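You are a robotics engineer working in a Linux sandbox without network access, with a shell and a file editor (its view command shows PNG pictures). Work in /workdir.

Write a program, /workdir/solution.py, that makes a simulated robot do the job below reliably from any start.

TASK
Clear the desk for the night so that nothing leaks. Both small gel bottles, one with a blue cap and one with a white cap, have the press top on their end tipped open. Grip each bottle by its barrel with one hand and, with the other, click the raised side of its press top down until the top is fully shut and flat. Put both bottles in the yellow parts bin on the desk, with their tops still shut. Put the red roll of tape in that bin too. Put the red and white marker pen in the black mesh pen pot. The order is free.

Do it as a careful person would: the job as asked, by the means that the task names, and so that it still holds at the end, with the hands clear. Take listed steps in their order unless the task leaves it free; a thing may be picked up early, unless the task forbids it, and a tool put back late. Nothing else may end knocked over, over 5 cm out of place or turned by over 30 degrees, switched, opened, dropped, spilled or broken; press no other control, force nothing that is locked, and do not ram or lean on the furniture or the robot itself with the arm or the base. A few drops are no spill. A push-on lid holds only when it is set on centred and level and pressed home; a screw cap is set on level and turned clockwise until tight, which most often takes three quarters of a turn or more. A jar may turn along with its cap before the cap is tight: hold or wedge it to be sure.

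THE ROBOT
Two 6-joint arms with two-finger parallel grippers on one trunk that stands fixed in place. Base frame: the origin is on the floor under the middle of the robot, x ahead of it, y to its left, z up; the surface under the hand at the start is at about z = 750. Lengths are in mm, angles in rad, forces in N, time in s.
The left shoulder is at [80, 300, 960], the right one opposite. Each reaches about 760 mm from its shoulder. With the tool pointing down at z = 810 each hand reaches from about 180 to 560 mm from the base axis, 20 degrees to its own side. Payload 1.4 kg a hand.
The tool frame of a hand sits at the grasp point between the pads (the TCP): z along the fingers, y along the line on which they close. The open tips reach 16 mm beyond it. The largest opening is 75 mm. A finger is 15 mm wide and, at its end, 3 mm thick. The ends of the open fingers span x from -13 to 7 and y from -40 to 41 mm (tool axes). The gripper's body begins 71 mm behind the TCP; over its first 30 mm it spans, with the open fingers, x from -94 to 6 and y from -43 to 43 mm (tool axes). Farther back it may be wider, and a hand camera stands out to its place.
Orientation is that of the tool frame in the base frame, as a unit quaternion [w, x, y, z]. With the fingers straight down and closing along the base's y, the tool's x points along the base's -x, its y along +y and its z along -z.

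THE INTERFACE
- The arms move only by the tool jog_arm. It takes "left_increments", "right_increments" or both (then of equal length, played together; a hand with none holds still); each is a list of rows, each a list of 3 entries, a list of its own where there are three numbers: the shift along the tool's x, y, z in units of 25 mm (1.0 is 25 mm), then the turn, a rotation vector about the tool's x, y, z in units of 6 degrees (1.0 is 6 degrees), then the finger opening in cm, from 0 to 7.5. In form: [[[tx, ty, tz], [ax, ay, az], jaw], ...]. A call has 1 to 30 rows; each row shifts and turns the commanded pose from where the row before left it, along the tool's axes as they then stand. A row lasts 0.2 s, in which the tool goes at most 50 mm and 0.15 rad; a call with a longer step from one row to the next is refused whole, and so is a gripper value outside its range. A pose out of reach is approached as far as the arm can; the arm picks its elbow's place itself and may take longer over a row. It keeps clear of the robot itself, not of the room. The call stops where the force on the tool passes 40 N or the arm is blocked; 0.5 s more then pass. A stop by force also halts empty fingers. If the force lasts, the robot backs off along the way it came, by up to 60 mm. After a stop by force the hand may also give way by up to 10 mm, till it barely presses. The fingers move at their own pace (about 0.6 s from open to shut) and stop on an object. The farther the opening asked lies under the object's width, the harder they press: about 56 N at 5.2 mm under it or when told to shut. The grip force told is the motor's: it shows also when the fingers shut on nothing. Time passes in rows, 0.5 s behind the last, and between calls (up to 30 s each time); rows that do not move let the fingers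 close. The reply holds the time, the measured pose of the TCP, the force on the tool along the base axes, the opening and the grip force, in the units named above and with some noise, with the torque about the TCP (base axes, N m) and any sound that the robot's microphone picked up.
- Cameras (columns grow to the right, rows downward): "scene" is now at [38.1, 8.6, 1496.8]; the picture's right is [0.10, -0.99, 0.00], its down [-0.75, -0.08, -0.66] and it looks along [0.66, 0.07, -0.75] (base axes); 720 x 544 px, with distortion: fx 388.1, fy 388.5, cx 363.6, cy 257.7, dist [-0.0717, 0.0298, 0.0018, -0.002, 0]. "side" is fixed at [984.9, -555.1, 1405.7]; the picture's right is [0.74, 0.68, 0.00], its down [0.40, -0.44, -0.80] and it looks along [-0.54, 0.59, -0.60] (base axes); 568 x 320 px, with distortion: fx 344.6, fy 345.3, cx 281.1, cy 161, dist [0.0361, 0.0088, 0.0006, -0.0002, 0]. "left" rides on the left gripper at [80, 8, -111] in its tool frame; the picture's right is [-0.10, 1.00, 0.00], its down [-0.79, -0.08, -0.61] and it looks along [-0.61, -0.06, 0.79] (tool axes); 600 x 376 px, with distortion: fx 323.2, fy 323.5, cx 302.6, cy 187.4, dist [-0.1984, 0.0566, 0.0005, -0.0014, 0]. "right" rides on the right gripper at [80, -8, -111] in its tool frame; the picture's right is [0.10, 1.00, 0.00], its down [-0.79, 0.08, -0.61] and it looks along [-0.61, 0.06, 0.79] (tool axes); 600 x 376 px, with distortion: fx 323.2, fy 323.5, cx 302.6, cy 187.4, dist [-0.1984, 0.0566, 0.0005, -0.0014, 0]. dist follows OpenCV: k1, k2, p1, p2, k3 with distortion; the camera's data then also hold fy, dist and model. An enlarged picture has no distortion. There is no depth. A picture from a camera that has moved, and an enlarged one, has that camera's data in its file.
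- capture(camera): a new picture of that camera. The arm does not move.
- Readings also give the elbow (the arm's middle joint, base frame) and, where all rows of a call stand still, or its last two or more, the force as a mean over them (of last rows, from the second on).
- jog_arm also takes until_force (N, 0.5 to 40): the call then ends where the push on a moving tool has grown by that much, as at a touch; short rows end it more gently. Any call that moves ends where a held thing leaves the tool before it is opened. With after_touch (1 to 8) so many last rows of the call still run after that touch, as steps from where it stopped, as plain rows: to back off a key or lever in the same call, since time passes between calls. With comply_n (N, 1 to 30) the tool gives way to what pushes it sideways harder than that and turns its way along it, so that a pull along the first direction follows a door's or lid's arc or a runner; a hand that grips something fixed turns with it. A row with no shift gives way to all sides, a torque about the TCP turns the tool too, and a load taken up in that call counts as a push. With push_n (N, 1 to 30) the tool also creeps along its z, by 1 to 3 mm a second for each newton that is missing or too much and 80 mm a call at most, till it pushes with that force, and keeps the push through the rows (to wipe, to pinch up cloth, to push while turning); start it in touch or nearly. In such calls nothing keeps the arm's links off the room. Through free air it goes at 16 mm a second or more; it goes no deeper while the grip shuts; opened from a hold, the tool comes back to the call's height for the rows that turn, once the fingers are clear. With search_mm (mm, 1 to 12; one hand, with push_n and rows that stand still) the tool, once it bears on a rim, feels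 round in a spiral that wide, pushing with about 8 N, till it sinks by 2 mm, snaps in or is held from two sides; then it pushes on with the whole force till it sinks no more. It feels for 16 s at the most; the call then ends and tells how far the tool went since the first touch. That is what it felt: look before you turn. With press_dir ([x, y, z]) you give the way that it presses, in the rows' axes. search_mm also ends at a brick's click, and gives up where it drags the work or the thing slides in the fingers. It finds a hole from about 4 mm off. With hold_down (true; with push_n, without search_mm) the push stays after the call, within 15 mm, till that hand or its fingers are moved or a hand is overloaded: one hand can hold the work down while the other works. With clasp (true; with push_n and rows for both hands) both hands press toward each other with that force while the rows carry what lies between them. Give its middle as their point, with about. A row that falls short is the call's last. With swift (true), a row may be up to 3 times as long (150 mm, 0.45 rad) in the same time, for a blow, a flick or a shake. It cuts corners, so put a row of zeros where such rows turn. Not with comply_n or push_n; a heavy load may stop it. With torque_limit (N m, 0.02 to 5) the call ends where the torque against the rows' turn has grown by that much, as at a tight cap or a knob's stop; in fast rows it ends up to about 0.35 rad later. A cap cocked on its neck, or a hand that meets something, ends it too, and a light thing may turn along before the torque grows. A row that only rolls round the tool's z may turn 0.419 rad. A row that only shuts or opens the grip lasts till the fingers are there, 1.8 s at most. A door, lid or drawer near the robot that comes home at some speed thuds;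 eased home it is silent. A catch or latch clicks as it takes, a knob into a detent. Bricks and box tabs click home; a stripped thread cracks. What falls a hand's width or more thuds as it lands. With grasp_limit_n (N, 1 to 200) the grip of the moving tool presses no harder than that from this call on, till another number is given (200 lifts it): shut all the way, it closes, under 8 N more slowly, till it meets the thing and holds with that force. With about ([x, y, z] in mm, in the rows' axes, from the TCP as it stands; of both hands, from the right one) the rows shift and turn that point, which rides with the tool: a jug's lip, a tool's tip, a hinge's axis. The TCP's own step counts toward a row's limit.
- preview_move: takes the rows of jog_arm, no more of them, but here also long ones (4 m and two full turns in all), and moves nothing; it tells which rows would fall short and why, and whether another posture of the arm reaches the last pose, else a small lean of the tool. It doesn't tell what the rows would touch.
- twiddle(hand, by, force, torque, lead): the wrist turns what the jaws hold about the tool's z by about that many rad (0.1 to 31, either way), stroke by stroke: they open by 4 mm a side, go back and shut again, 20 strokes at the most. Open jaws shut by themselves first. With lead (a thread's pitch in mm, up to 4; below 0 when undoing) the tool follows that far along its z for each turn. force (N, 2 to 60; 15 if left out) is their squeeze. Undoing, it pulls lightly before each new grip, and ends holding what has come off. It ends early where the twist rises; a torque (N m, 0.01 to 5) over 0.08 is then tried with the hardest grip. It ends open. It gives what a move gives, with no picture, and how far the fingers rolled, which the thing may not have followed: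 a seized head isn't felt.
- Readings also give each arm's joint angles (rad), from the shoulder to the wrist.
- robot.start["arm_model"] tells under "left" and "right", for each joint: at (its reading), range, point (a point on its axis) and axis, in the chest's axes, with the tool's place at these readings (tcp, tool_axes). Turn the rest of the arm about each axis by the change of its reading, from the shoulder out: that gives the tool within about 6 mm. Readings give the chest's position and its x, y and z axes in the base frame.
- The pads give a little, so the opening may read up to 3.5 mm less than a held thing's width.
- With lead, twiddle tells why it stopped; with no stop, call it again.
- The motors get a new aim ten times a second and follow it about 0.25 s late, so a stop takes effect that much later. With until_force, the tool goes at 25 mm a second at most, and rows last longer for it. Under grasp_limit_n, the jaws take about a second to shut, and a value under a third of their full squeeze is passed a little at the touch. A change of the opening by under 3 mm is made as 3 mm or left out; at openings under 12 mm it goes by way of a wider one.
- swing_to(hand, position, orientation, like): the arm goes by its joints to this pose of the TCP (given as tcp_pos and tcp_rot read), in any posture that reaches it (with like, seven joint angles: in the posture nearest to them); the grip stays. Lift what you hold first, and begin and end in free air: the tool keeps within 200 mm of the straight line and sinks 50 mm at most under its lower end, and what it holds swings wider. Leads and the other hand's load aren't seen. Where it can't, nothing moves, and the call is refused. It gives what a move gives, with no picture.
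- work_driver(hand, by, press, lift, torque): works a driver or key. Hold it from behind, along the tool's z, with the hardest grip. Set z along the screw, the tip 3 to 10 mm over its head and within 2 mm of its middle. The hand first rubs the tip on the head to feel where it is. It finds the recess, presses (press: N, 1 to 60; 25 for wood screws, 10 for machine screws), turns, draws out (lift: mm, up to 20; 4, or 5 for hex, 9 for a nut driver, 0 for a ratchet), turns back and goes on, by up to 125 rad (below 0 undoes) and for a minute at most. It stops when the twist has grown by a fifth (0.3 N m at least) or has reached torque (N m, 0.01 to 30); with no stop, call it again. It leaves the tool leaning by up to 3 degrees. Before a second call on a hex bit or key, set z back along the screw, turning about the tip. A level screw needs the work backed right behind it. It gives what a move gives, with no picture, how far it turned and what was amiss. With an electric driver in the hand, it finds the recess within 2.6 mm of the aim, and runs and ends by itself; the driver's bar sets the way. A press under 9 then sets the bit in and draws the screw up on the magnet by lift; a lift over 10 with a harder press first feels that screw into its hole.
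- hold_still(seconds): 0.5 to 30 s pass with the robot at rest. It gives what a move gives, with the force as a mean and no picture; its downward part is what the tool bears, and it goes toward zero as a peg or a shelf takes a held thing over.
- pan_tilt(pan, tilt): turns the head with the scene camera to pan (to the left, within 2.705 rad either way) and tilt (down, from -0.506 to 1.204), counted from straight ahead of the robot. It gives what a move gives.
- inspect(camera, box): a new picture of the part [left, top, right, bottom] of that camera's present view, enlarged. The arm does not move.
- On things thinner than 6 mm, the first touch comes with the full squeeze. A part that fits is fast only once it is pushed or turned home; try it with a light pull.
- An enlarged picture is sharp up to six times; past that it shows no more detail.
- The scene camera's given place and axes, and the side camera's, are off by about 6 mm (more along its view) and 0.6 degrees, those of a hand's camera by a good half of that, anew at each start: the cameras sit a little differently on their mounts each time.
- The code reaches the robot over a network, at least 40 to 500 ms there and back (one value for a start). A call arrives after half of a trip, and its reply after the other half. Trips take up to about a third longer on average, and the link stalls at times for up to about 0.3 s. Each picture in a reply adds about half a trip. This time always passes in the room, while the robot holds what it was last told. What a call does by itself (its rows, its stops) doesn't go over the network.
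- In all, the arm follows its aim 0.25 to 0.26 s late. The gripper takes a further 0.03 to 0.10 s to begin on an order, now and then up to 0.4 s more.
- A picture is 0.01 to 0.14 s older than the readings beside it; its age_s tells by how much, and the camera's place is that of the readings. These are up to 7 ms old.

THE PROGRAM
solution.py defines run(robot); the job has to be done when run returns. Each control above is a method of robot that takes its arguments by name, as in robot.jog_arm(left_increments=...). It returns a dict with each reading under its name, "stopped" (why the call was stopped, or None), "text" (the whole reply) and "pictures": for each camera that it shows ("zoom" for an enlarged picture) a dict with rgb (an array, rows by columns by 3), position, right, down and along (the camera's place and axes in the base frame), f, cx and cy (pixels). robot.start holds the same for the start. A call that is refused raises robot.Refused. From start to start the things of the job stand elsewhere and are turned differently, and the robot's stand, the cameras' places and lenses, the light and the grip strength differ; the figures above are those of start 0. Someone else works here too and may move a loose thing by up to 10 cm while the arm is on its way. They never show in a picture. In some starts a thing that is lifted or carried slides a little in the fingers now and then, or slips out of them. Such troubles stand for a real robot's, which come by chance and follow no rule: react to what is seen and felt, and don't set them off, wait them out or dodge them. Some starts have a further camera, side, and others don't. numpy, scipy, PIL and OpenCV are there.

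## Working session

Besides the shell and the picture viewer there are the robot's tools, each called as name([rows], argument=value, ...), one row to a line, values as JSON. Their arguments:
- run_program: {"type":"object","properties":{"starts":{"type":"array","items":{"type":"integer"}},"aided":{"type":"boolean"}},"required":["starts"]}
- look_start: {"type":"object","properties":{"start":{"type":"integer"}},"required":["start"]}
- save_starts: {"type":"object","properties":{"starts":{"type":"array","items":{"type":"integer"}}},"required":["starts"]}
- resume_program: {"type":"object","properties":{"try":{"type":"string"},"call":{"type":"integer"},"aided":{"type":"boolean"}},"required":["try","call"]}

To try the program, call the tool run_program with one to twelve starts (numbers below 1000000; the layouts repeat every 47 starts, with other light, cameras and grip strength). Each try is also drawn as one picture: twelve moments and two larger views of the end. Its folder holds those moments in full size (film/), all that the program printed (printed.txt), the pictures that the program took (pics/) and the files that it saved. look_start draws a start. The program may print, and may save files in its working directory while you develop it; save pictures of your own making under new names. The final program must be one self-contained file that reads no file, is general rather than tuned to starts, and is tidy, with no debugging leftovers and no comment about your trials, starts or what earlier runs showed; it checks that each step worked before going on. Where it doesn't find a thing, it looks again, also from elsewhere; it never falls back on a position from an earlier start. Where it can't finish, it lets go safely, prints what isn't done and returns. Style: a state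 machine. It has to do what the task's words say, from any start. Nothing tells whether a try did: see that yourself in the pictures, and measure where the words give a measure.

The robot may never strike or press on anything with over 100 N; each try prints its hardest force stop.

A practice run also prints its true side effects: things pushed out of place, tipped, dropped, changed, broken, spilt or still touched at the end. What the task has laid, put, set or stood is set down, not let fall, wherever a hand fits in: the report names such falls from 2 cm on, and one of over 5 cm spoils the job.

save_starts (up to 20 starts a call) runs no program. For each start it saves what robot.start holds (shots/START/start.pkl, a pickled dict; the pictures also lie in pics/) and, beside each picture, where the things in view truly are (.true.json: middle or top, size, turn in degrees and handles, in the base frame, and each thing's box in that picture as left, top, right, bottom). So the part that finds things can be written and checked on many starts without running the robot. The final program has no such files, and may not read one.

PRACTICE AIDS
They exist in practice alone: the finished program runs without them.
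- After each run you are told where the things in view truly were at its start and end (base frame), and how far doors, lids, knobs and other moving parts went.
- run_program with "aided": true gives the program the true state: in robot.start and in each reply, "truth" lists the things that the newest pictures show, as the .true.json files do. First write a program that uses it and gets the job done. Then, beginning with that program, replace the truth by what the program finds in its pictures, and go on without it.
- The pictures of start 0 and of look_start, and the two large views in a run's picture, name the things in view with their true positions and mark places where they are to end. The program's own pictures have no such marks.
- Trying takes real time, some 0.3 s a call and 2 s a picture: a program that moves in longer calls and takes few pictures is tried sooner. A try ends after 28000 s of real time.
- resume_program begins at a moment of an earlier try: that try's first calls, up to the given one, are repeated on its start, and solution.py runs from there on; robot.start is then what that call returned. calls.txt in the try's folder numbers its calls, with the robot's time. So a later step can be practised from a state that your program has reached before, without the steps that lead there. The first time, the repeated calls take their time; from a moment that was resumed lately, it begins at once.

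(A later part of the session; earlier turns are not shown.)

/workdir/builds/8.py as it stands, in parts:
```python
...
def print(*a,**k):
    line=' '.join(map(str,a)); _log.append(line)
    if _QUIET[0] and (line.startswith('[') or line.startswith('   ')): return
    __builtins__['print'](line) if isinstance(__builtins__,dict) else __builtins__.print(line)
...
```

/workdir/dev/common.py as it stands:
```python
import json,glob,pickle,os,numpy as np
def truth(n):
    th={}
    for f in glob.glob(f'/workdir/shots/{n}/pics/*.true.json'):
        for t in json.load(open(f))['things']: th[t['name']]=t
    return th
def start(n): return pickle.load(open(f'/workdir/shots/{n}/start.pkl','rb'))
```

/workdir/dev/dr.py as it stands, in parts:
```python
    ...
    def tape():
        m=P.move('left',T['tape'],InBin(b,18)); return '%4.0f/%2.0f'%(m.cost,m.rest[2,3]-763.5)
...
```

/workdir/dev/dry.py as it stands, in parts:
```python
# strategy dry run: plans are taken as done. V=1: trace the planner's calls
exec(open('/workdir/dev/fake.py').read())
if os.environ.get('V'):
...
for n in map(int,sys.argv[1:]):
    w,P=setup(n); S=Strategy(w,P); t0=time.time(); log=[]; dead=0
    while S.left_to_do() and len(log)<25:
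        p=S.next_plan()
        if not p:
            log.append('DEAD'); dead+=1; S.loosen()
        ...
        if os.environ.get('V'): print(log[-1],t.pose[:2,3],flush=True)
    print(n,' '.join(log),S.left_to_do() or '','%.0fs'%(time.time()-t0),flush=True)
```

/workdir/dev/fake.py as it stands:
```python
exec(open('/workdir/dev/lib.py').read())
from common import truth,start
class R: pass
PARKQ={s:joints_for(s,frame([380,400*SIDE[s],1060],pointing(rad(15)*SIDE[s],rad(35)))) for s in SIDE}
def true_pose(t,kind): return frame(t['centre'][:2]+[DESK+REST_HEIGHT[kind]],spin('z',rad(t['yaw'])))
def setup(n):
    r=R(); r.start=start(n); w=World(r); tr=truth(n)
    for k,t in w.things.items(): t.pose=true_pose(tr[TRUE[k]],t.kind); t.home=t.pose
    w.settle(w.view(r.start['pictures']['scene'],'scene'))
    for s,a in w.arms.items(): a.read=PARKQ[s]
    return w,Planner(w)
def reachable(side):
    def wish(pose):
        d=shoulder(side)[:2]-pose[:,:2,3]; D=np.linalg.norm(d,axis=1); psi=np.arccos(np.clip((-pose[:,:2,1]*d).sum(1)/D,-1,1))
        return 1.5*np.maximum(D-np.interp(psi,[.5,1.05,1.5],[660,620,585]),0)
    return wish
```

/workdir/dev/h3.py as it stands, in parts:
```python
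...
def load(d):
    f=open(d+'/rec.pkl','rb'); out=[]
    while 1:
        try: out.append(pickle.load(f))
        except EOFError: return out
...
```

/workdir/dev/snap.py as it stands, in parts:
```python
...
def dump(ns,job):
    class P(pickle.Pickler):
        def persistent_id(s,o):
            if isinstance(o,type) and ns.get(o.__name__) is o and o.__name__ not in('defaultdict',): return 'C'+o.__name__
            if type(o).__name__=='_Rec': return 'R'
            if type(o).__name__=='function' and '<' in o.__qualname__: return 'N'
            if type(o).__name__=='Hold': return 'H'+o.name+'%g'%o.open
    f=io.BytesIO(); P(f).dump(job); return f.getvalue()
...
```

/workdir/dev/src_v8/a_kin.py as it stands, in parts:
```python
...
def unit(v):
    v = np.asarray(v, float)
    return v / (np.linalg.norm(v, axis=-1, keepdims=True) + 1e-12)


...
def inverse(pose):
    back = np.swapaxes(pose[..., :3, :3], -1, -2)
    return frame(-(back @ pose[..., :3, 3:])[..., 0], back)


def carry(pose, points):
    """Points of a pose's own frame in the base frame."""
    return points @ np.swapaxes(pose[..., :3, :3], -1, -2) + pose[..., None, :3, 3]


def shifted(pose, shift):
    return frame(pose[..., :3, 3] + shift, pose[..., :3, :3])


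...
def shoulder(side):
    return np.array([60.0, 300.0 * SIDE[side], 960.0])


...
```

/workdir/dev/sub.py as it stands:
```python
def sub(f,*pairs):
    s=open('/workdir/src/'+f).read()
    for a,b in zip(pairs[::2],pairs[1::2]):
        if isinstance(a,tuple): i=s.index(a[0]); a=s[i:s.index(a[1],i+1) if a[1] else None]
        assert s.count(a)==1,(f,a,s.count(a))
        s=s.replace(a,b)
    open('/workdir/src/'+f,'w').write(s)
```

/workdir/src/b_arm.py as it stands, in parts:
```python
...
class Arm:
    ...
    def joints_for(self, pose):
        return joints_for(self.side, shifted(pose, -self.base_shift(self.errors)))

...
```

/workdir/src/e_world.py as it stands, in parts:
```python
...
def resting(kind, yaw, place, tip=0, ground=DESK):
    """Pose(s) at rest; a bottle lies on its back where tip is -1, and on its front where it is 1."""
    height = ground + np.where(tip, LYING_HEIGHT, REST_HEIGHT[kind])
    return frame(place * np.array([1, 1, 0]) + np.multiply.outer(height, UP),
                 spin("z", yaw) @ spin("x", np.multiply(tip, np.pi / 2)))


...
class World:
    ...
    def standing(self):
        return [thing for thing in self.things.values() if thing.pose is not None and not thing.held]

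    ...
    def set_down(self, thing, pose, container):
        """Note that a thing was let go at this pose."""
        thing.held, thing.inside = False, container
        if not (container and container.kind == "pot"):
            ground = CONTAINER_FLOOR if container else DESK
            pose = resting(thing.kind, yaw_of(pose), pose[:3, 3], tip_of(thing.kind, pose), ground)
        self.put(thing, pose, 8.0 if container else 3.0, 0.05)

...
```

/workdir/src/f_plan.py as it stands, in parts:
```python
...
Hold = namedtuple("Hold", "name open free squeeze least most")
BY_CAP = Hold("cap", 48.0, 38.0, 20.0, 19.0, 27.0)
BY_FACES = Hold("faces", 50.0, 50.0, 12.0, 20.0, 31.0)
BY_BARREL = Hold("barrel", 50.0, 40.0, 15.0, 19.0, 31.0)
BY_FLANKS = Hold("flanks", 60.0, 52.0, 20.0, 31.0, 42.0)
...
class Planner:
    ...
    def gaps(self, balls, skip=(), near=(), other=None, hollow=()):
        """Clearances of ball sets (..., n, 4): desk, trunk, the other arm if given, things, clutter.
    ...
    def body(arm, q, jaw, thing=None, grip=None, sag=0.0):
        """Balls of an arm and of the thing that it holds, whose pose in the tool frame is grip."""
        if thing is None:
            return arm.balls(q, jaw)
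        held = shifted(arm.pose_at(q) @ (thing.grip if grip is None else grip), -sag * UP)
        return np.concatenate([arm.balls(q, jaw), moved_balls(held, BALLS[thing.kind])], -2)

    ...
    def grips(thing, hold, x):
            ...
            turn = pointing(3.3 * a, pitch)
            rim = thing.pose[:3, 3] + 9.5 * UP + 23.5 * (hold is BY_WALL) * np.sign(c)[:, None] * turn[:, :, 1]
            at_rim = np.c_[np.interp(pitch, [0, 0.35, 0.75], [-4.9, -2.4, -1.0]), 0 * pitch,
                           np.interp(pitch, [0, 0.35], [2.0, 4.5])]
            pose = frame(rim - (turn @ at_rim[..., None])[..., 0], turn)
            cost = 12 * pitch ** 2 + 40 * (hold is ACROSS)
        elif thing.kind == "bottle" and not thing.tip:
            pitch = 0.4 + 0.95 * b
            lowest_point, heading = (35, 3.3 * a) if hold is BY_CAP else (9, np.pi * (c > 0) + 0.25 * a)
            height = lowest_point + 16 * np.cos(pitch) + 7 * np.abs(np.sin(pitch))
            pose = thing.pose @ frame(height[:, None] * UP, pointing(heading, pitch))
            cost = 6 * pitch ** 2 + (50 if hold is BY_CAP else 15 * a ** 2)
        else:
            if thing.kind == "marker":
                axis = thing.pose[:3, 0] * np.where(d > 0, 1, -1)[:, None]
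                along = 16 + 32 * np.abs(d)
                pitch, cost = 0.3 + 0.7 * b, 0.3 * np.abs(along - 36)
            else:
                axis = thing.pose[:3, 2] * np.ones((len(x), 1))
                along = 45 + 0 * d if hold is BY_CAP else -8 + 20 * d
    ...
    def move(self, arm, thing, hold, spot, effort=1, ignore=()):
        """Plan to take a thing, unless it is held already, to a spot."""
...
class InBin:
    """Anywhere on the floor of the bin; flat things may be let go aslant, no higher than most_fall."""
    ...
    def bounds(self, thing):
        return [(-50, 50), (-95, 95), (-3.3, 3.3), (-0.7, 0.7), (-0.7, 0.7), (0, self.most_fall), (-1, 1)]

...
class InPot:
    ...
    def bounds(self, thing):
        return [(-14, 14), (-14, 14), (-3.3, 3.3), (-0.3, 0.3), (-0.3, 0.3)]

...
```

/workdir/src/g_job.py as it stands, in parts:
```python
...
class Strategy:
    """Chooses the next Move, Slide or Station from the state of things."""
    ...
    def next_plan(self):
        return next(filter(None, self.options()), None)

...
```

```bash
cd /workdir; cat src/d_vision.py; cat src/c_shapes.py
```

```text
# ------------------------------------------------------------------- vision

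WOOD_TINT = np.array([1.31, 1.0, 0.67])


def ramp(x, zero, one):
    return np.clip((x - zero) / (one - zero), 0, 1)


class View:
    """A picture with its lens, the camera pose as read, and soft colour maps."""

    def __init__(self, picture, camera, joints=None):
        self.camera, self.joints = camera, joints
        self.rgb = cv2.GaussianBlur(picture["rgb"].astype(np.float32) / 255, (0, 0), 0.8) + 0.004
        axes = np.stack([picture["right"], picture["down"], picture["along"]], 1)
        self.read = frame(picture["position"], Rotation.from_matrix(axes).as_matrix())
        self.pose = self.read
        self.focal = np.array([picture["f"], picture.get("fy", picture["f"])])
        self.centre = np.array([picture["cx"], picture["cy"]])
        self.distortion = picture.get("dist")
        self.size = np.array(self.rgb.shape[1::-1])
        self.open = np.ones(self.rgb.shape[:2], np.float32)
        self.channels = self.colours = self.slopes = None

    def wood_tints(self, points):
        """The colours, relative to their green, of those points of the desk that show its wood."""
        pixels = self.project(points)
        colours = self.sample(self.rgb, pixels[self.shows(pixels) & (self.depth(points) > 50)], 0)
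        tints = colours / colours[:, 1:2]
        return tints[(np.abs(np.log(tints / WOOD_TINT)) < 0.25).all(1) & (colours[:, 1] > 0.15)]

    def sort_colours(self, wood_tint):
        """Undo the colour cast by which the wood has this tint, and map the colours of the things."""
        smooth = self.rgb * (WOOD_TINT / wood_tint).astype(np.float32)
        red, green, blue = self.channels = cv2.split(smooth)
        hsv = cv2.cvtColor(smooth, cv2.COLOR_RGB2HSV)
        hue, sat, val = (hsv[..., 0] + 60) % 360 - 60, hsv[..., 1], hsv[..., 2]
        wood = ramp(hue, 10, 17) * ramp(hue, 50, 42) * ramp(sat, 0.14, 0.24) * ramp(val, 0.08, 0.13)
        wood_red, wood_green, wood_blue = (np.average(channel, weights=wood + 1e-6) for channel in self.channels)
        greener, bluer = np.log(green / red * wood_red / wood_green), np.log(blue / green * wood_green / wood_blue)
        self.colours = {
            "wood": wood,
            "red": ramp(hue, 20, 10) * ramp(hue, -40, -25) * ramp(sat, 0.25, 0.42) * ramp(val, 0.08, 0.14),
            "yellow": ramp(sat * hue / 60, 0.34, 0.46) * ramp(hue, 33, 38) * ramp(hue, 70, 60) * ramp(val, 0.1, 0.16),
            "blue": ramp(blue / green, 0.92, 1.2) * ramp(red / blue, 1.7, 1.3) * ramp(green, 0.45, 0.3),
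            "white": ramp(sat, 0.36, 0.2) * ramp(val, 0.22, 0.32),
            "dark": ramp(sat, 0.45, 0.25) * ramp(val, 0.36, 0.26),
            "mesh": ramp(val * sat / (wood_red - wood_blue + 1e-3), 0.72, 0.22) * ramp(val, 0.42, 0.3),
            "front label": ramp(greener - 0.45 * bluer, 0.14, 0.26),
            "back label": ramp(bluer - greener, 0.03, 0.17) * ramp(greener, -0.05, 0.05),
        }

    def depth(self, points):
        return (points - self.pose[:3, 3]) @ self.pose[:3, 2]

    def project(self, points):
        d = (points - self.pose[:3, 3]) @ self.pose[:3, :3]
        z = np.maximum(d[..., 2], 1.0)
        x, y = d[..., 0] / z, d[..., 1] / z
        if self.distortion is not None:
            k1, k2, p1, p2, k3 = self.distortion
            r2 = np.minimum(x * x + y * y, 2.0)
            k = 1 + r2 * (k1 + r2 * (k2 + r2 * k3))
            x, y = x * k + 2 * p1 * x * y + p2 * (r2 + 2 * x * x), y * k + p1 * (r2 + 2 * y * y) + 2 * p2 * x * y
        return np.stack([x, y], -1) * self.focal + self.centre

    def sample(self, image, pixels, order=1):
        if order == 0:
            column, row = np.moveaxis(np.clip(pixels + 0.5, 0, self.size - 1).astype(int), -1, 0)
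            return image[row, column]
        return map_coordinates(image, [pixels[..., 1], pixels[..., 0]], order=1, mode="nearest")

    def scale(self, point):
        """Pixels to the millimetre at a point."""
        return self.focal[0] / max(self.depth(point), 50.0)

    def shows(self, pixels):
        """Which pixels lie in the picture and are not covered by the robot."""
        inside = ((pixels > 2) & (pixels < self.size - 3)).all(-1)
        return inside & (self.sample(self.open, pixels, 0) > 0.5)

    def cover(self, points):
        """Mark the outline of a convex body as covered."""
        points = points[self.depth(points) > 15]
        if len(points) > 2:
            pixels = np.clip(self.project(points), -4000, 4000).astype(np.int32)
            cv2.fillConvexPoly(self.open, cv2.convexHull(pixels), 0.0)

    def without(self, bodies):
        """A copy of the view in which these convex bodies are covered too."""
        view = copy.copy(self)
        view.open = self.open.copy()
        for points in bodies:
            view.cover(points)
        return view


def discs(*rings, count=32):
    return np.array([ball[:3] for radius, z in rings for ball in ring_of_balls(radius, z, 0, count)])


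def rod(*rings):
    return discs(*rings)[:, [2, 0, 1]]


def block(xs, ys, zs):
    return np.array([[x, y, z] for x in xs for y in ys for z in zs], float)


def corners_of(kind):
    return np.vstack([block((x - half_x, x + half_x), (y - half_y, y + half_y), (low, high))
                      for x, y, half_x, half_y, _, low, high, _ in PRISMS[kind]])


def bin_wall(bottom, top):
    return np.vstack([block(*bottom, [-62.5]), block(*top)])


def label(side, half_angle, low, high):
    """Points of a label on the oval barrel, and their outward normals."""
    _, angle, z = block([0], np.radians(np.linspace(-half_angle, half_angle, 13)), np.linspace(low, high, 8)).T
    points = np.c_[19 * np.sin(angle), 12.5 * side * np.cos(angle), z]
    return points, unit(points / [19 ** 2, 12.5 ** 2, np.inf])


def finger(sign, jaw, profile, grow=0.0):
    return np.vstack([block((6.5 + grow, edge - grow), sign * np.array([jaw / 2 - grow, jaw / 2 + thick + grow]), [z + grow])
                      for z, edge, thick in profile])


CAP = discs((CAP_RADIUS, 32), (CAP_RADIUS, CAP_TOP))
OUTLINES = {
    "blue bottle": [(CAP, "blue")],
    "white bottle": [(CAP, "white")],
    "tape": [(discs((31, -9.5), (31, 9.5)), "red")],
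    "marker": [(rod((9, 20), (9, 62), (7, 67.5)), "red"), (rod((8.5, -59), (8.5, 17)), "white"),
               (rod((8.5, -67.5), (8.5, -59)), "red")],
    "pot": [(discs((40, -49), (40, -43)), "mesh"), (discs((40, 45), (40, 49)), "mesh")],
    "bin": [(bin_wall(((66 * s, 69 * s), (-114, 114)), ((70 * s, 73 * s), (-117, 117), [62.5])), "yellow") for s in (1, -1)]
    + [(bin_wall(((-69, 69), (111, 114)), ((-73, 73), (114, 117), [62.5])), "yellow"),
       (bin_wall(((-69, 69), (-111, -114)), ((-71, 71), (-112, -115), [3])), "yellow"),
       (block((-69, 69), (-114, 114), (-62.5, -58)), "yellow")],
}
MOUTHS = {"bin": block((-68, 68), (-110, 110), (0, 62.5)), "pot": discs((38, 20), (52, 90))}
LABELS = {"front label": label(-1, 46, -32, 15), "back label": label(1, 54, -35, 18)}
FINGER_ENDS = ((14.5, -4, 1.7), (0, -16.4, 4.7), (-24, -32.4, 11))


def outline(view, parts, pose, most=90):
    """Points of the parts' outlines in their own frame, outward directions in the picture, and colours."""
    hulls = []
    for points, colour in parts:
        pixels = view.project(carry(pose, points)).astype(np.float32)
        order = cv2.convexHull(pixels, returnPoints=False)[:, 0]
        order = np.r_[order, order[0]]
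        edges = np.diff(pixels[order], axis=0)
        hulls.append((points[order], pixels[order], unit(edges[:, ::-1] * [1, -1]), np.linalg.norm(edges, axis=1) + 1e-9))
    spacing = max(sum(hull[3].sum() for hull in hulls) / (most * len(parts) ** 0.5), 2.0)
    found = []
    for i, (points, pixels, normals, lengths) in enumerate(hulls):
        ends = np.r_[0, np.cumsum(lengths)]
        way = np.arange(0, ends[-1], spacing)
        edge = np.minimum(np.searchsorted(ends, way, side="right") - 1, len(lengths) - 1)
        spots = points[edge] + np.diff(points, axis=0)[edge] * ((way - ends[edge]) / lengths[edge])[:, None]
        beyond = view.project(carry(pose, spots)) + 2 * normals[edge]
        keep = np.ones(len(spots), bool)
        for j, other in enumerate(hulls):
            if j != i and parts[j][1] == parts[i][1]:
                keep &= ((beyond[:, None] - other[1][:-1]) * other[2]).sum(-1).max(1) > 0
        found.append((spots[keep], normals[edge][keep], np.full(keep.sum(), parts[i][1])))
    return [np.concatenate(column) for column in zip(*found)]


def nearest_edges(view, pixels, normals, colours, reach):
    """Along each normal: how far off the colour ends, how clearly, and how much of it is there."""
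    half = 3
    offsets = np.arange(-reach - half, reach + half + 1)
    profile = np.zeros((len(pixels), len(offsets)))
    for colour in set(colours):
        i = colours == colour
        profile[i] = view.sample(view.colours[colour], pixels[i, None] + normals[i, None] * offsets[:, None])
    windows = np.lib.stride_tricks.sliding_window_view(profile, 2 * half + 1, axis=1)
    contrast = windows @ np.r_[np.ones(half), 0, -np.ones(half)] / half
    best = np.argmax(contrast * (1 - 0.3 * np.abs(offsets[half:-half]) / reach), 1)
    around = (best - reach)[:, None] + np.arange(-2.5, 3)
    spots = pixels[:, None] + normals[:, None] * around[..., None]
    change = sum(np.diff(view.sample(channel, spots), axis=1) ** 2 for channel in view.channels) ** 2 * [0.5, 1, 1, 1, 0.5]
    offset = best - reach + change @ np.arange(-2, 3) / (change.sum(1) + 1e-12)
    return offset, contrast[np.arange(len(best)), best], profile.mean(1)


class Fit:
    """A model's outline fitted to a picture.

    twist is the measured change from the expected pose and noise its covariance. share tells how
    much of the outline is in sight, quality how much of that lies on an edge of the right colour,
    and blended how much of it is lost against a background of the same colour.
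    """

    def __init__(self, view, parts, expected, start, leeway, in_sight, slack=5.0):
        self.pose, self.quality, self.share, self.blended = start, 0.0, 0.0, 0.0
        scale = view.scale(start[:3, 3])
        stiffness = np.linalg.inv(leeway)
        twist = twist_between(expected, start)
        for reach in np.maximum(np.array([1, 0.6, 0.35, 0.2]) * slack * scale, 2.5):
            spots, normals, colours = outline(view, parts, self.pose)
            points = carry(self.pose, spots)
            pixels = view.project(points)
            offset, contrast, amount = nearest_edges(view, pixels, normals, colours, int(reach + 0.5))
            seen = in_sight(points, pixels)
            edges = pixels + normals * offset[:, None]
            trust = np.where(seen & (contrast > 0.25) & view.shows(edges), np.minimum(contrast, 0.7) / 0.7, 0)
            self.share = seen.mean()
            self.blended = (seen & (contrast <= 0.25) & (amount > 0.6)).sum() / max(seen.sum(), 1)
            if np.count_nonzero(trust) < 8:
                return
            for _ in range(3):
                points = carry(self.pose, spots)
                pixels = view.project(points)
                error = ((edges - pixels) * normals).sum(1)
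                slope = ((view.project(points[:, None] + 0.1 * np.eye(3)) - pixels[:, None]) * normals[:, None]).sum(-1) / 0.1
                slope = np.c_[slope, np.cross(points - self.pose[:3, 3], slope)]
                weight = trust / (1 + (error / max(reach / 3, 0.6 * scale)) ** 2) * 25 / len(spots) / max(0.7, 0.3 * scale) ** 2
                information, pull = (slope.T * weight) @ slope, (slope.T * weight) @ (error + slope @ twist)
                twist = np.linalg.solve(information + stiffness, pull)
                self.pose = nudged(expected, twist)
        self.quality = ((trust > 0) & (np.abs(error) < max(1.3, 1.3 * scale))).sum() / seen.sum()
        vague = np.diag(np.repeat([1 / 200 ** 2, 1 / 2 ** 2], 3))
        self.noise = np.linalg.inv(information + vague)
        self.twist = self.noise @ (pull + vague @ twist)

    @property
    def matches(self):
        return self.share > 0.25 and self.quality > max(0.3, min(0.5, 0.75 - self.blended))

    @property
    def telling(self):
        """Whether the picture could have confirmed the model."""
        return self.share > 0.55 and (self.matches or self.quality + self.blended < 0.65)


def outline_score(view, points, across, colours):
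    """For sets of outline points, how clearly their colours end there; across leads from a point to the outside."""
    inner, outer = view.project(points - across), view.project(points + across)
    seen = view.shows(inner) & view.shows(outer)
    contrast = np.zeros(seen.shape)
    for colour in set(colours):
        i, image = colours == colour, view.colours[colour]
        contrast[:, i] = view.sample(image, inner[:, i], 0) - view.sample(image, outer[:, i], 0)
    return (contrast * seen).sum(1) / (0.8 * seen.sum(1) + 0.2 * seen.shape[1])


def sweep(view, parts_at, postures, centre, radius, step):
    """Slide a model, in each of its postures, over the desk; returns (score, pose), best first."""
    tiles = int(np.ceil(2 * radius / (140.0 if view.camera == "scene" else 70.0)))
    tile = 2 * radius / tiles
    cells = np.linspace(-tile / 2, tile / 2, int(tile / step) + 2)
    shifts = block(cells, cells, [0])
    middles = (np.arange(tiles) - (tiles - 1) / 2) * tile
    found = []
    for middle in block(centre[0] + middles, centre[1] + middles, [0]):
        best = (0.0, None)
        for pose in shifted(np.array(postures), middle):
            parts = parts_at(pose)
            keys = carry(pose, parts[0][0]).mean(0) + shifts
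            pixels = view.project(keys)
            ahead = view.depth(keys) > 70
            if not (ahead & view.shows(pixels) & (view.sample(view.colours[parts[0][1]], pixels, 0) > 0.3)).any():
                continue
            spots, normals, colours = outline(view, parts, pose, 28)
            spots, across = carry(pose, spots), 0.8 * step * normals @ view.pose[:3, :2].T
            tried = shifts[ahead]
            for some in (slice(0, None, 5), slice(None)):
                score = outline_score(view, spots[some] + tried[:, None], across[some], colours[some])
                tried = tried[np.argsort(-score)[:80]]
            if score.max() > best[0]:
                best = (score.max(), shifted(pose, tried[0]))
        if best[1] is not None:
            found.append(best)
    return sorted(found, key=lambda item: -item[0])


def label_votes(view, poses, in_sight):
    """How well the two labels show where each pose of a bottle would put them."""
    votes = np.zeros(len(poses))
    for colour, (points, normals) in LABELS.items():
        points = carry(poses, points)
        facing = (normals @ np.swapaxes(poses[:, :3, :3], 1, 2) * unit(view.pose[:3, 3] - points)).sum(-1)
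        pixels = view.project(points)
        seen = in_sight(points.reshape(-1, 3), pixels.reshape(-1, 2)).reshape(facing.shape)
        votes += (np.maximum(facing, 0) * seen * (2 * view.sample(view.colours[colour], pixels) - 1)).mean(1)
    return votes * ramp(view.scale(poses[0, :3, 3]), 0.3, 1.2)

# ------------------------------------------------------ shapes and clearance

BOTTLE_HALF_HEIGHT, CAP_TOP, CAP_RADIUS = 44.5, 57.0, 11.5
FINGER_PROFILE = ((16, -5, 3), (8, -12, 4.5), (0, -18, 6.5), (-10, -25, 10), (-20, -34, 14),
                  (-33, -55, 25), (-46, -94, 36), (-58, -94, 36))


def hand_balls(side, jaw):
    """The hand as balls (x, y, z, radius) in the tool frame."""
    balls = []
    for z, edge, thick in FINGER_PROFILE:
        for s in (1, -1):
            if z > -15:
                balls += [(x, s * (jaw / 2 + thick), z, 0) for x in np.linspace(7, edge, 2 + (z < 5))]
                balls += [(x, s * jaw / 2, z, 0) for x in (7, edge)]
            else:
                r = thick / 2
                balls += [(x, s * (jaw / 2 + r), z, r) for x in np.linspace(10 - r, edge + r - 3, 4)]
    balls += [(x, y, -70, 15) for x in np.linspace(-82, -6, 5) for y in (-33, -11, 11, 33)]
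    balls += [(-44, 0, z, 33) for z in (-100, -125, -150)]
    balls += [(x, 8 * SIDE[side], -116, 9) for x in range(-4, 70, 12)] + [(86, 8 * SIDE[side], -116, 20)]
    return np.array(balls, float)


def moved_balls(pose, balls):
    points = carry(pose, balls[:, :3])
    return np.concatenate([points, np.broadcast_to(balls[:, 3:], points.shape[:-1] + (1,))], -1)


def arm_balls(side, q, jaw):
    """The whole arm as balls in the base frame."""
    pose, joints = skeleton(side, q)
    top, elbow, wrist, pivot, motor = np.moveaxis(joints, -2, 0)
    centres = [top + (elbow - top) * t for t in (0, 0.25, 0.5, 0.75, 1)]
    centres += [elbow + (wrist - elbow) * t for t in (0.2, 0.4, 0.6, 0.8, 1)] + [pivot, motor]
    centres = np.stack(centres, -2)
    radii = np.broadcast_to(np.array([50.0] * 5 + [42.0] * 5 + [40.0, 38.0])[:, None], centres.shape[:-1] + (1,))
    return np.concatenate([moved_balls(pose, hand_balls(side, jaw)), np.concatenate([centres, radii], -1)], -2)


def gap_between(balls, others):
    """Least distance from each set of balls to the matching set of others."""
    a, b = balls[..., :3] - others[..., :1, :3], others[..., :3] - others[..., :1, :3]
    square = (a * a).sum(-1)[..., None] + (b * b).sum(-1)[..., None, :] - 2 * a @ np.swapaxes(b, -1, -2)
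    return (np.sqrt(np.maximum(square, 0)) - balls[..., 3:] - others[..., None, :, 3]).min((-1, -2))


def prism_distance(points, prism):
    """Signed distance to an upright prism with rounded corners, hollow if it has a wall."""
    x, y, half_x, half_y, corner, low, high, wall = prism
    dx, dy = np.abs(points[:, 0] - x) - half_x + corner, np.abs(points[:, 1] - y) - half_y + corner
    flat = np.hypot(np.maximum(dx, 0), np.maximum(dy, 0)) + np.minimum(np.maximum(dx, dy), 0) - corner
    if wall:
        flat = np.abs(flat + wall / 2) - wall / 2
    tall = np.maximum(low - points[:, 2], points[:, 2] - high)
    return np.hypot(np.maximum(flat, 0), np.maximum(tall, 0)) + np.minimum(np.maximum(flat, tall), 0)


def ring_of_balls(radius, z, size, count):
    return [(radius * math.cos(a), radius * math.sin(a), z, size) for a in np.arange(count) * 2 * np.pi / count]


TRUNK = [(-100, 0, 270, 440, 0, 0, 858, 0), (60, 300, 56, 56, 56, 0, 1000, 0), (60, -300, 56, 56, 56, 0, 1000, 0)]
PRISMS = {
    "bottle": [(0, 0, 19, 12.5, 10, -44.5, 31, 0), (0, 0, 11.5, 11.5, 11.5, 31, 60, 0)],
    "tape": [(0, 0, 31, 31, 31, -9.5, 9.5, 15)],
    "marker": [(0, 0, 67.5, 9.5, 4, -9, 10, 0)],
    "pot": [(0, 0, 40, 40, 40, -49, 49, 3)],
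    "bin": [(71.5, 0, 3.5, 117.5, 0, -62.5, 62.5, 0), (-71.5, 0, 3.5, 117.5, 0, -62.5, 62.5, 0),
            (0, 114.5, 75, 3, 0, -62.5, 62.5, 0), (0, 110, 75, 7.5, 0, 52, 62.5, 0),
            (0, -114.5, 75, 3, 0, -62.5, 5, 0)],
}
SOLIDS = {**PRISMS, "pot": [(0, 0, 40, 40, 40, -49, 49, 0)], "bin": [(0, 0, 75, 117.5, 0, -62.5, 62.5, 0)]}
BALLS = {kind: np.array(balls, float) for kind, balls in {
    "bottle": [(x, 0, z, 12.5) for x in (-7, 7) for z in (-32, -15, 2, 19)] + [(0, 0, 46, 12)],
    "tape": ring_of_balls(22, 0, 9.5, 14),
    "marker": [(x, 0, 0, 9) for x in np.linspace(-58.5, 58.5, 12)],
    "pot": ring_of_balls(25, -34, 15, 8) + ring_of_balls(25, 34, 15, 8),
    "bin": [(x, y, z, 12) for z in (-50.5, 0, 50.5) for x in np.linspace(-64, 64, 7)
            for y in np.linspace(-107, 107, 11) if abs(x) > 63 or abs(y) > 106],
}.items()}
REST_HEIGHT = {"bottle": 44.5, "tape": 9.5, "marker": 9.0, "pot": 49.0, "bin": 62.5}
LYING_HEIGHT = 12.5
CONTAINER_FLOOR = DESK + 4.0
CLUTTER_HEIGHT = 55.0
MAP_CORNER, MAP_CELL, MAP_CELLS = np.array([100.0, -600.0]), 4.0, (240, 320)
ROOMY = 30.0


def trunk_gap(balls):
    """Clearance of each ball of a flat list from the robot's base plate and the columns on it."""
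    gap = np.full(len(balls), ROOMY)
    near = np.flatnonzero(balls[:, 0] - balls[:, 3] < 220)
    gap[near] = np.min([prism_distance(balls[near], prism) for prism in TRUNK], 0) - balls[near, 3]
    return np.where(balls[:, 3] < 45, gap, ROOMY)


def map_cells(points):
    cells = np.rint((points[..., :2] - MAP_CORNER) / MAP_CELL).astype(int)
    return np.clip(cells[..., 0], 0, MAP_CELLS[0] - 1), np.clip(cells[..., 1], 0, MAP_CELLS[1] - 1)


def map_points():
    return np.concatenate([MAP_CORNER + MAP_CELL * np.moveaxis(np.indices(MAP_CELLS), 0, -1),
                           np.full(MAP_CELLS + (1,), DESK)], -1)


def map_distance(cells):
    """For each marked cell of a map, the distance to the nearest unmarked one."""
    return np.minimum(cv2.distanceTransform(cells, cv2.DIST_L2, 5), 1000) * MAP_CELL


def distance_to(prisms, pose, balls):
    """Distance of each ball of a flat list to a thing; exact up to ROOMY."""
    reach = max(math.hypot(abs(p[0]) + p[2], abs(p[1]) + p[3], max(-p[5], p[6])) for p in prisms)
    offset = balls[:, :3] - pose[:3, 3]
    near = np.flatnonzero(np.einsum("ij,ij->i", offset, offset) < (reach + ROOMY + balls[:, 3]) ** 2)
    local = offset[near] @ pose[:3, :3]
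    distance = np.full(len(balls), ROOMY)
    distance[near] = np.min([prism_distance(local, p) for p in prisms], 0) - balls[near, 3]
    return distance
```

```bash
cd /workdir; export OMP_NUM_THREADS=1; (V=1 python3 dev/dry.py 0 > /tmp/d0.txt &  V=1 python3 dev/dry.py 2 > /tmp/d2.txt; wait); cat /tmp/d0.txt | cut -c1-120; echo; cat /tmp/d2.txt | cut -c1-120
```

```text
     move left tape InBin ign []: 1303  1.2s
     move right tape InBin ign []: 5998  0.2s
     move left tape InBin ign []: 1318  0.9s
     move right tape InBin ign []: 6068  0.2s
     move left tape OnDesk ign []: 47  1.1s
     move right tape OnDesk ign []: 5998  0.2s
     move left tape InBin ign []: 1296  1.0s
     move right tape InBin ign []: 1200  1.0s
     move left tape InBin ign []: 1320  0.9s
     move right tape InBin ign []: 1259  1.0s
     slide left bin  ign []: 57  4.6s
     slide right bin  ign []: 41  4.1s
     move left tape OnDesk ign []: 45  1.1s
     move right tape OnDesk ign []: 5997  0.2s
biR~41(75) [ 616.5 -119.6]
     move left tape InBin ign []: 1283  1.2s
     move right tape InBin ign []: 5997  0.2s
     move left tape InBin ign []: 1308  1.2s
     move right tape InBin ign []: 6064  0.2s
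     move left tape OnDesk ign []: 45  1.2s
     move right tape OnDesk ign []: 5997  0.3s
     move left tape InBin ign []: 1282  1.3s
     move right tape InBin ign []: 84  1.3s
taL.134 [422.4 -22.2]
     move left tape InBin ign []: 1282  1.1s
     move right tape InBin ign []: 76  1.2s
taR>76 [ 578.  -118.8]
     station left white bottle  ign []: 6312  0.1s
     station right white bottle  ign []: 5495  0.1s
     station left white bottle  ign []: 47  2.7s
     station right white bottle  ign []: 110  3.1s
     move left white bottle OnDesk ign []: 17  1.3s
     move right white bottle OnDesk ign []: 20  1.2s
     move left white bottle OnDesk ign []: 5122  0.4s
     move right white bottle OnDesk ign []: 20  1.2s
whL.64 [431.8  29.7]
     station left white bottle  ign []: 41  3.8s
     station right white bottle  ign []: 5482  0.1s
whL!41 [431.8  29.7]
     move left white bottle InBin ign []: 1136  0.8s
     move right white bottle InBin ign []: 29  1.4s
whR>29 [686.9 -84.3]
     station left blue bottle  ign []: 6531  0.1s
     station right blue bottle  ign []: 5628  0.1s
     station left blue bottle  ign []: 51  3.3s
     station right blue bottle  ign []: 60  2.6s
     move left blue bottle OnDesk ign []: 22  1.3s
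     move right blue bottle OnDesk ign []: 5172  0.2s
     move left blue bottle OnDesk ign []: 22  1.2s
     move right blue bottle OnDesk ign []: 29  1.5s
blL.72 [426.5  12.4]
     station left blue bottle  ign []: 36  3.5s
     station right blue bottle  ign []: 5480  0.1s
blL!36 [426.5  12.4]
     move left blue bottle InBin ign []: 1129  0.8s
     move right blue bottle InBin ign []: 1143  1.2s
     move left blue bottle InBin ign []: 205  0.8s
     move right blue bottle InBin ign []: 204  0.9s
     move left blue bottle OnDesk ign []: 27  1.0s
     move right blue bottle OnDesk ign []: 28  1.2s
     move left blue bottle InBin ign []: 1128  1.0s
     move right blue bottle InBin ign []: 1128  1.2s
     move left blue bottle InBin ign []: 205  0.8s
     move right blue bottle InBin ign []: 204  1.0s
blR>c204 [ 584.4 -168.8]
     move left marker OnDesk ign []: 51  0.7s
     move right marker OnDesk ign []: 39  0.8s
     slide left bin  ign []: 39  2.6s
     slide right bin  ign []: 21  1.8s
biR~21(0) [688.1 -97.9]
     move left marker InPot ign []: 44  0.7s
     move right marker InPot ign []: 40  0.7s
maR>40 [672.1 148.1]
0 biR~41(75) taL.134 taR>76 whL.64 whL!41 whR>29 blL.72 blL!36 blR>c204 biR~21(0) maR>40  74s

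     move left tape InBin ign []: 1318  1.0s
     move right tape InBin ign []: 1344  0.5s
     move left tape InBin ign []: 1312  0.8s
     move right tape InBin ign []: 1432  0.5s
     move left tape OnDesk ign []: 28  1.2s
     move right tape OnDesk ign []: 28  0.9s
     move left tape InBin ign []: 1295  0.9s
     move right tape InBin ign []: 1321  0.5s
     move left tape InBin ign []: 1316  0.9s
     move right tape InBin ign []: 1387  0.5s
     slide left bin  ign []: 44  4.7s
     slide right bin  ign []: 1150  3.6s
     move left tape OnDesk ign []: 29  1.4s
     move right tape OnDesk ign []: 29  1.0s
biL~44(180) [620.5 140.4]
     move left tape InBin ign []: 78  1.2s
     move right tape InBin ign []: 1239  0.9s
taL>78 [602.1 104.4]
     station left white bottle  ign []: 7174  0.1s
     station right white bottle  ign []: 7070  0.1s
     station left white bottle  ign []: 59  3.7s
     station right white bottle  ign []: 37  3.3s
     move left white bottle OnDesk ign []: 19  1.1s
     move right white bottle OnDesk ign []: 5229  0.2s
     move left white bottle OnDesk ign []: 19  1.2s
     move right white bottle OnDesk ign []: 38  1.1s
whL.56 [395.   60.2]
     station left white bottle  ign []: 5435  0.1s
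     station right white bottle  ign []: 24  3.3s
whR!24 [395.   60.2]
     move left white bottle InBin ign []: 26  1.0s
     move right white bottle InBin ign []: 1205  1.1s
whL>26 [651.5 166.4]
     station left blue bottle  ign []: 6636  0.1s
     station right blue bottle  ign []: 5281  0.1s
     station left blue bottle  ign []: 60  3.2s
     station right blue bottle  ign []: 41  2.1s
     move left blue bottle OnDesk ign []: 5753  0.2s
     move right blue bottle OnDesk ign []: 20  1.4s
     move left blue bottle OnDesk ign []: 5798  0.2s
     move right blue bottle OnDesk ign []: 20  1.1s
blR.61 [403.6  64.5]
     station left blue bottle  ign []: 5464  0.1s
     station right blue bottle  ign []: 24  3.4s
blR!24 [403.6  64.5]
     move left blue bottle InBin ign []: 1166  1.3s
     move right blue bottle InBin ign []: 1202  1.0s
     move left blue bottle InBin ign []: 220  0.9s
     move right blue bottle InBin ign []: 1310  0.8s
     move left blue bottle OnDesk ign []: 26  1.1s
     move right blue bottle OnDesk ign []: 28  1.1s
     move left blue bottle InBin ign []: 1164  1.4s
     move right blue bottle InBin ign []: 1200  0.9s
     move left blue bottle InBin ign []: 221  0.9s
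     move right blue bottle InBin ign []: 1336  0.8s
blL>c220 [598.5 157.6]
     move left marker OnDesk ign []: 30  0.9s
     move right marker OnDesk ign []: 33  0.8s
     slide left bin  ign []: 58  2.9s
     slide right bin  ign []: 208  2.7s
biL~58(0) [795.   97.9]
     move left marker InPot ign []: 33  0.7s
     move right marker InPot ign []: 45  0.7s
maL>33 [536.4 264.3]
2 biL~44(180) taL>78 whL.56 whR!24 whL>26 blR.61 blR!24 blL>c220 biL~58(0) maL>33  67s
```

```bash
cd /workdir; export OMP_NUM_THREADS=1; mkdir -p dev/states; python3 - <<'E'
s=open('dev/dry.py').read()
s=s.replace("log=[]; dead=0","log=[]; dead=0; states=[]")
s=s.replace("        p=S.next_plan()\n","        states.append({k:(t.pose,t.inside and t.inside.name,t.shut,t.handled,list(t.stops)) for k,t in w.things.items()})\n        p=S.next_plan()\n")
s=s.replace("    print(n,' '.join(log)","    import pickle; pickle.dump((log,states),open('/workdir/dev/states/%d.pkl'%n,'wb'))\n    print(n,' '.join(log)")
open('dev/dry.py','w').write(s)
open('dev/fake.py','a').write('''
def restore(n,i):
    import pickle
    log,states=pickle.load(open('/workdir/dev/states/%d.pkl'%n,'rb')); w,P=setup(n)
    if not isinstance(i,int): i=[k for k,l in enumerate(log) if i(l)][0]
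    for k,(pose,ins,shut,h,stops) in states[i].items():
        t=w.things[k]; t.pose,t.inside,t.shut,t.handled,t.stops=pose,ins and w.things[ins],shut,h,stops
    return w,P,Strategy(w,P),log
''')
E
(python3 dev/dry.py 0 3 4 > /tmp/d0.txt &  python3 dev/dry.py 2 5 6 > /tmp/d2.txt; wait); cat /tmp/d0.txt /tmp/d2.txt
```

```text
0 biR~41(75) taL.134 taR>76 whL.64 whL!41 whR>29 blL.72 blL!36 blR>c204 biR~21(0) maR>40  79s
3 biL~12(56) taL>88 blL.85 whL.84 whL!53 whL>33 blL!36 blL>c211 biL~15(1) maR>35  76s
4 biL~34(106) taL>87 whL.48 whR!24 whL>28 blL.85 blR!24 blL>c202 biL~43(0) maL>34  61s
2 biL~44(180) taL>78 whL.56 whR!24 whL>26 blR.61 blR!24 blL>c220 biL~58(0) maL>33  71s
5 taL>47 whL.75 whR!40 whL>61 blR.87 blR!42 blL.133 blL>83 maR>44  44s
6 biL~181(144) taL>72 whL.89 whR!43 whL>32 blR.c148 blR!41 blL>58 maL>51 biL~238(21)  61s
```

```bash
cd /workdir; export OMP_NUM_THREADS=1; cat > dev/x1.py <<'E'
exec(open('/workdir/dev/fake.py').read())
# first bottle forced to several places; is the second feasible?
for n in map(int,sys.argv[1:]):
    w,P,S,log=restore(n,lambda l:l[:2] in('wh','bl') and l[3]=='>')
    first=[b for b in S.bottles if b.shut][0]; second=[b for b in S.bottles if b is not first][0]
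    arm=w.arms['left' if [l for l in log if l[:2] in('wh','bl') and l[3]=='>'][0][2]=='L' else 'right']
    B=inverse(S.bin.pose); print(n,'tape',(B@S.tape.pose)[:2,3].round(),'shoulder',carry(B,shoulder(arm.side)[None])[0].round())
    p0=first.pose
    for xr in [(-50,-20),(-20,20),(20,50)]:
      out=[]
      for yr in [(-95,-50),(-50,0),(0,50),(50,95)]:
        sp=InBin(S.bin,12); b=sp.bounds(first); sp.bounds=lambda t,b=b:[xr,yr]+b[2:]
        first.pose=p0; first.inside=None; second.pose=resting('bottle',0,np.array([300.,600,0]))
        m=P.move(arm,first,BY_BARREL,sp)
        if m.cost>=1000: out.append('      -        '); continue
        w.set_down(first,m.rest,S.bin); second.pose=p0
        m2=P.move(arm,second,BY_BARREL,InBin(S.bin,12))
        a=(B@m.rest)[:2,3]; out.append('%3.0f,%3.0f %3.0f>%4.0f'%(a[0],a[1],m.cost,m2.cost))
      print('   ',' | '.join(out),flush=True)
E
(python3 dev/x1.py 0 3 > /tmp/d0.txt &  python3 dev/x1.py 2 4 > /tmp/d2.txt; wait); cat /tmp/d0.txt /tmp/d2.txt
```

```text
0 tape [22. 32.] shoulder [156. 564. 148.]
    -20,-59  44>1150 | -25,-50  61>1143 |       -         |       -        
     -6,-82  29>1126 |       -         |       -         |       -        
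     20,-76  65>1116 |       -         |       -         |       -        
3 tape [-15. -75.] shoulder [-56. 566. 148.]
          -         |       -         |       -         |       -        
          -         |   2, -2  48>  29 |   0, 41  22>1134 |   0, 50  22>1094
          -         |  27,-46  83>  22 |       -         |       -        
2 tape [-12.  38.] shoulder [510. 283. 148.]
    -20,-66  58>  50 | -20,-50  53>  65 |       -         |       -        
     -4,-55  33>1098 |  -5,-34  25>1168 |       -         |       -        
          -         |  20, -8  71>  61 |       -         |       -        
4 tape [-2. 40.] shoulder [-384.  441.  148.]
          -         |       -         |       -         |       -        
      9,-79  29>  50 |   5,-34  27>1130 |       -         |       -        
     20,-70  42>  49 |  24,-50  55>  65 |       -         |       -        
```

```bash
cd /workdir; export OMP_NUM_THREADS=1; python3 - <<'E'
exec(open('/workdir/dev/sub.py').read())
sub('f_plan.py','''lowest_point, heading = (35, 3.3 * a) if hold is BY_CAP else (9, np.pi * (c > 0) + 0.25 * a)
            height = lowest_point + 16 * np.cos(pitch) + 7 * np.abs(np.sin(pitch))''',
'''tips, heading = (35 + 0 * d, 3.3 * a) if hold is BY_CAP else (14 + 5 * d, np.pi * (c > 0) + 0.25 * a)
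            height = tips + 16 * np.cos(pitch) + 7 * np.abs(np.sin(pitch))''',
'15 * a ** 2)','15 * a ** 2 + 6 * (d + 1))',
'Hold("barrel", 50.0, 40.0','Hold("barrel", 50.0, 38.0')
E
(python3 dev/x1.py 0 3 > /tmp/d0.txt &  python3 dev/x1.py 2 4 > /tmp/d2.txt; wait); cat /tmp/d0.txt /tmp/d2.txt; ls runs/029_start5* -d; ls runs | tail -12
```

```text
0 tape [22. 32.] shoulder [156. 564. 148.]
    -20,-60  48>1110 | -26,-50  58>1106 |       -         |       -        
      6,-78  29>1103 | -20,-50  76>1103 |       -         |       -        
     20,-65  50>1102 |  21,-50  48>1102 |       -         |       -        
3 tape [-15. -75.] shoulder [-56. 566. 148.]
          -         |       -         | -20, 33  45>1103 |       -        
          -         |   4, -0  35>  28 |   0, 50  21>1078 |   0, 51  21>  61
          -         |  29,-48  78>  20 |  20, 30  40>1108 |       -        
2 tape [-12.  38.] shoulder [510. 283. 148.]
    -20,-57  53>  58 | -20,-29  44>  59 |       -         |       -        
     -6,-50  30>1099 |  -5,-44  26>1115 |       -         |       -        
          -         |  20, -5  74>  52 |       -         |       -        
4 tape [-2. 40.] shoulder [-384.  441.  148.]
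          -         |       -         |       -         |       -        
      9,-78  28>  50 |   9,-26  32>1087 |       -         |       -        
     20,-73  45>  51 |  20,-27  40>1168 |       -         |       -        
028_start33
028_start41
028_start9
029_start13
029_start17
029_start19
029_start43
029_start45
029_start6
030_start17
031_start17
032_start17ls: cannot access 'runs/029_start5*': No such file or directory
```

```bash
cd /workdir; export OMP_NUM_THREADS=1; cat > dev/x2.py <<'E'
exec(open('/workdir/dev/fake.py').read())
# second bottle: feasibility when the bin is nearer by d
for n in map(int,sys.argv[1:]):
    w,P,S,log=restore(n,lambda l:l[:2] in('wh','bl') and l[3]=='>')
    first=[b for b in S.bottles if b.shut][0]; second=[b for b in S.bottles if b is not first][0]
    arm=w.arms['left' if [l for l in log if l[:2] in('wh','bl') and l[3]=='>'][0][2]=='L' else 'right']
    p0=first.pose; b0=S.bin.pose; t0=S.tape.pose; S.marker.pose=None; S.pot.pose=None
    for d in (0,30,60,90):
        first.pose=p0; first.inside=None; second.pose=resting('bottle',0,np.array([300.,600,0]))
        S.bin.pose=b0; S.tape.pose=t0
        w.put(S.bin,shifted(b0,d*unit((shoulder(arm.side)-b0[:3,3])*[1,1,0])),1,1); B=inverse(S.bin.pose)
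        m=P.move(arm,first,BY_BARREL,InBin(S.bin,12))
        if m.cost>=1000: print(n,d,'-'); continue
        w.set_down(first,m.rest,S.bin); second.pose=p0
        m2=P.move(arm,second,BY_BARREL,InBin(S.bin,12))
        q=arm.joints_for(m2.put); g=P.gaps(P.body(arm,q[None],38,second,(inverse(m2.put)@m2.rest)[None]),[second],hollow=[S.bin])
        print(n,d,(B@m.rest)[:2,3].round(),round(m.cost),(B@m2.rest)[:2,3].round(),round(m2.cost),g.round(),[t.name[:2] for t in w.standing() if t is not second],(B@m2.put)[:3,2].round(2),(B@m2.put)[:3,0].round(2),flush=True)
E
(python3 dev/x2.py 0 3 > /tmp/d0.txt &  python3 dev/x2.py 2 4 > /tmp/d2.txt; wait); cat /tmp/d0.txt /tmp/d2.txt
```

```text
0 0 [  7. -76.] 31 [-29.  29.] 1107 [[20. 30. 30.  3.  3. 30.]] ['wh', 'ta', 'bi'] [-0.4 -0.6 -0.7] [ 0.4  0.6 -0.7]
0 30 [  3. -74.] 28 [ -6. -17.] 69 [[20. 30.  9.  8.  8. 30.]] ['wh', 'ta', 'bi'] [-0.6 -0.3 -0.7] [ 0.7  0.3 -0.7]
0 60 [ -1. -74.] 24 [-12. -15.] 58 [[20. 30.  9.  9. 10. 30.]] ['wh', 'ta', 'bi'] [-0.6 -0.2 -0.8] [ 0.7  0.3 -0.6]
0 90 [ -0. -66.] 22 [ -2. -17.] 63 [[20. 30. 11.  6. 10. 30.]] ['wh', 'ta', 'bi'] [ 0.1 -0.4 -0.9] [-0.3  0.9 -0.4]
3 0 [-0. 30.] 21 [11. 70.] 1114 [[20. 30.  3. 30.  3. 30.]] ['wh', 'ta', 'bi'] [ 0.  -0.4 -0.9] [-0.   0.9 -0.4]
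3 30 [-2. 30.] 57 [ 28. -54.] 1154 [[20. 30.  5.  4.  3. 30.]] ['wh', 'ta', 'bi'] [ 0.5 -0.7 -0.5] [-0.3  0.4 -0.9]
3 60 -
3 90 -
2 0 [ -8. -36.] 20 [ -6. -85.] 1094 [[20. 30.  4. 30.  4. 30.]] ['wh', 'ta', 'bi'] [-0.8  0.1 -0.6] [ 0.6 -0.1 -0.8]
2 30 [ -3. -35.] 19 [ 12. -83.] 1079 [[20. 30.  5. 30.  5. 30.]] ['wh', 'ta', 'bi'] [-0.6  0.  -0.8] [ 0.8 -0.  -0.6]
2 60 [ 12. -29.] 45 [-20. -82.] 1121 [[20. 30.  5. 30.  5. 30.]] ['wh', 'ta', 'bi'] [-0.8  0.3 -0.6] [ 0.5 -0.2 -0.8]
2 90 -
4 0 [  6. -35.] 29 [-2. 40.] 1160 [[20. 30. 21. -4.  9. 30.]] ['wh', 'ta', 'bi'] [ 0.2 -0.4 -0.9] [-0.5  0.8 -0.4]
4 30 [  8. -36.] 22 [ -9. -88.] 1098 [[20. 30.  4. 30.  4. 30.]] ['wh', 'ta', 'bi'] [-0.  -0.7 -0.7] [ 0.   0.7 -0.7]
4 60 [  2. -36.] 16 [  1. -79.] 52 [[20. 30. 10. 30. 13. 30.]] ['wh', 'ta', 'bi'] [ 0.  -0.7 -0.7] [-0.   0.7 -0.7]
4 90 [ -0. -40.] 20 [ -0. -84.] 60 [[20. 30. 12. 30.  8. 30.]] ['wh', 'ta', 'bi'] [ 0.1 -0.6 -0.8] [-0.1  0.8 -0.6]
```

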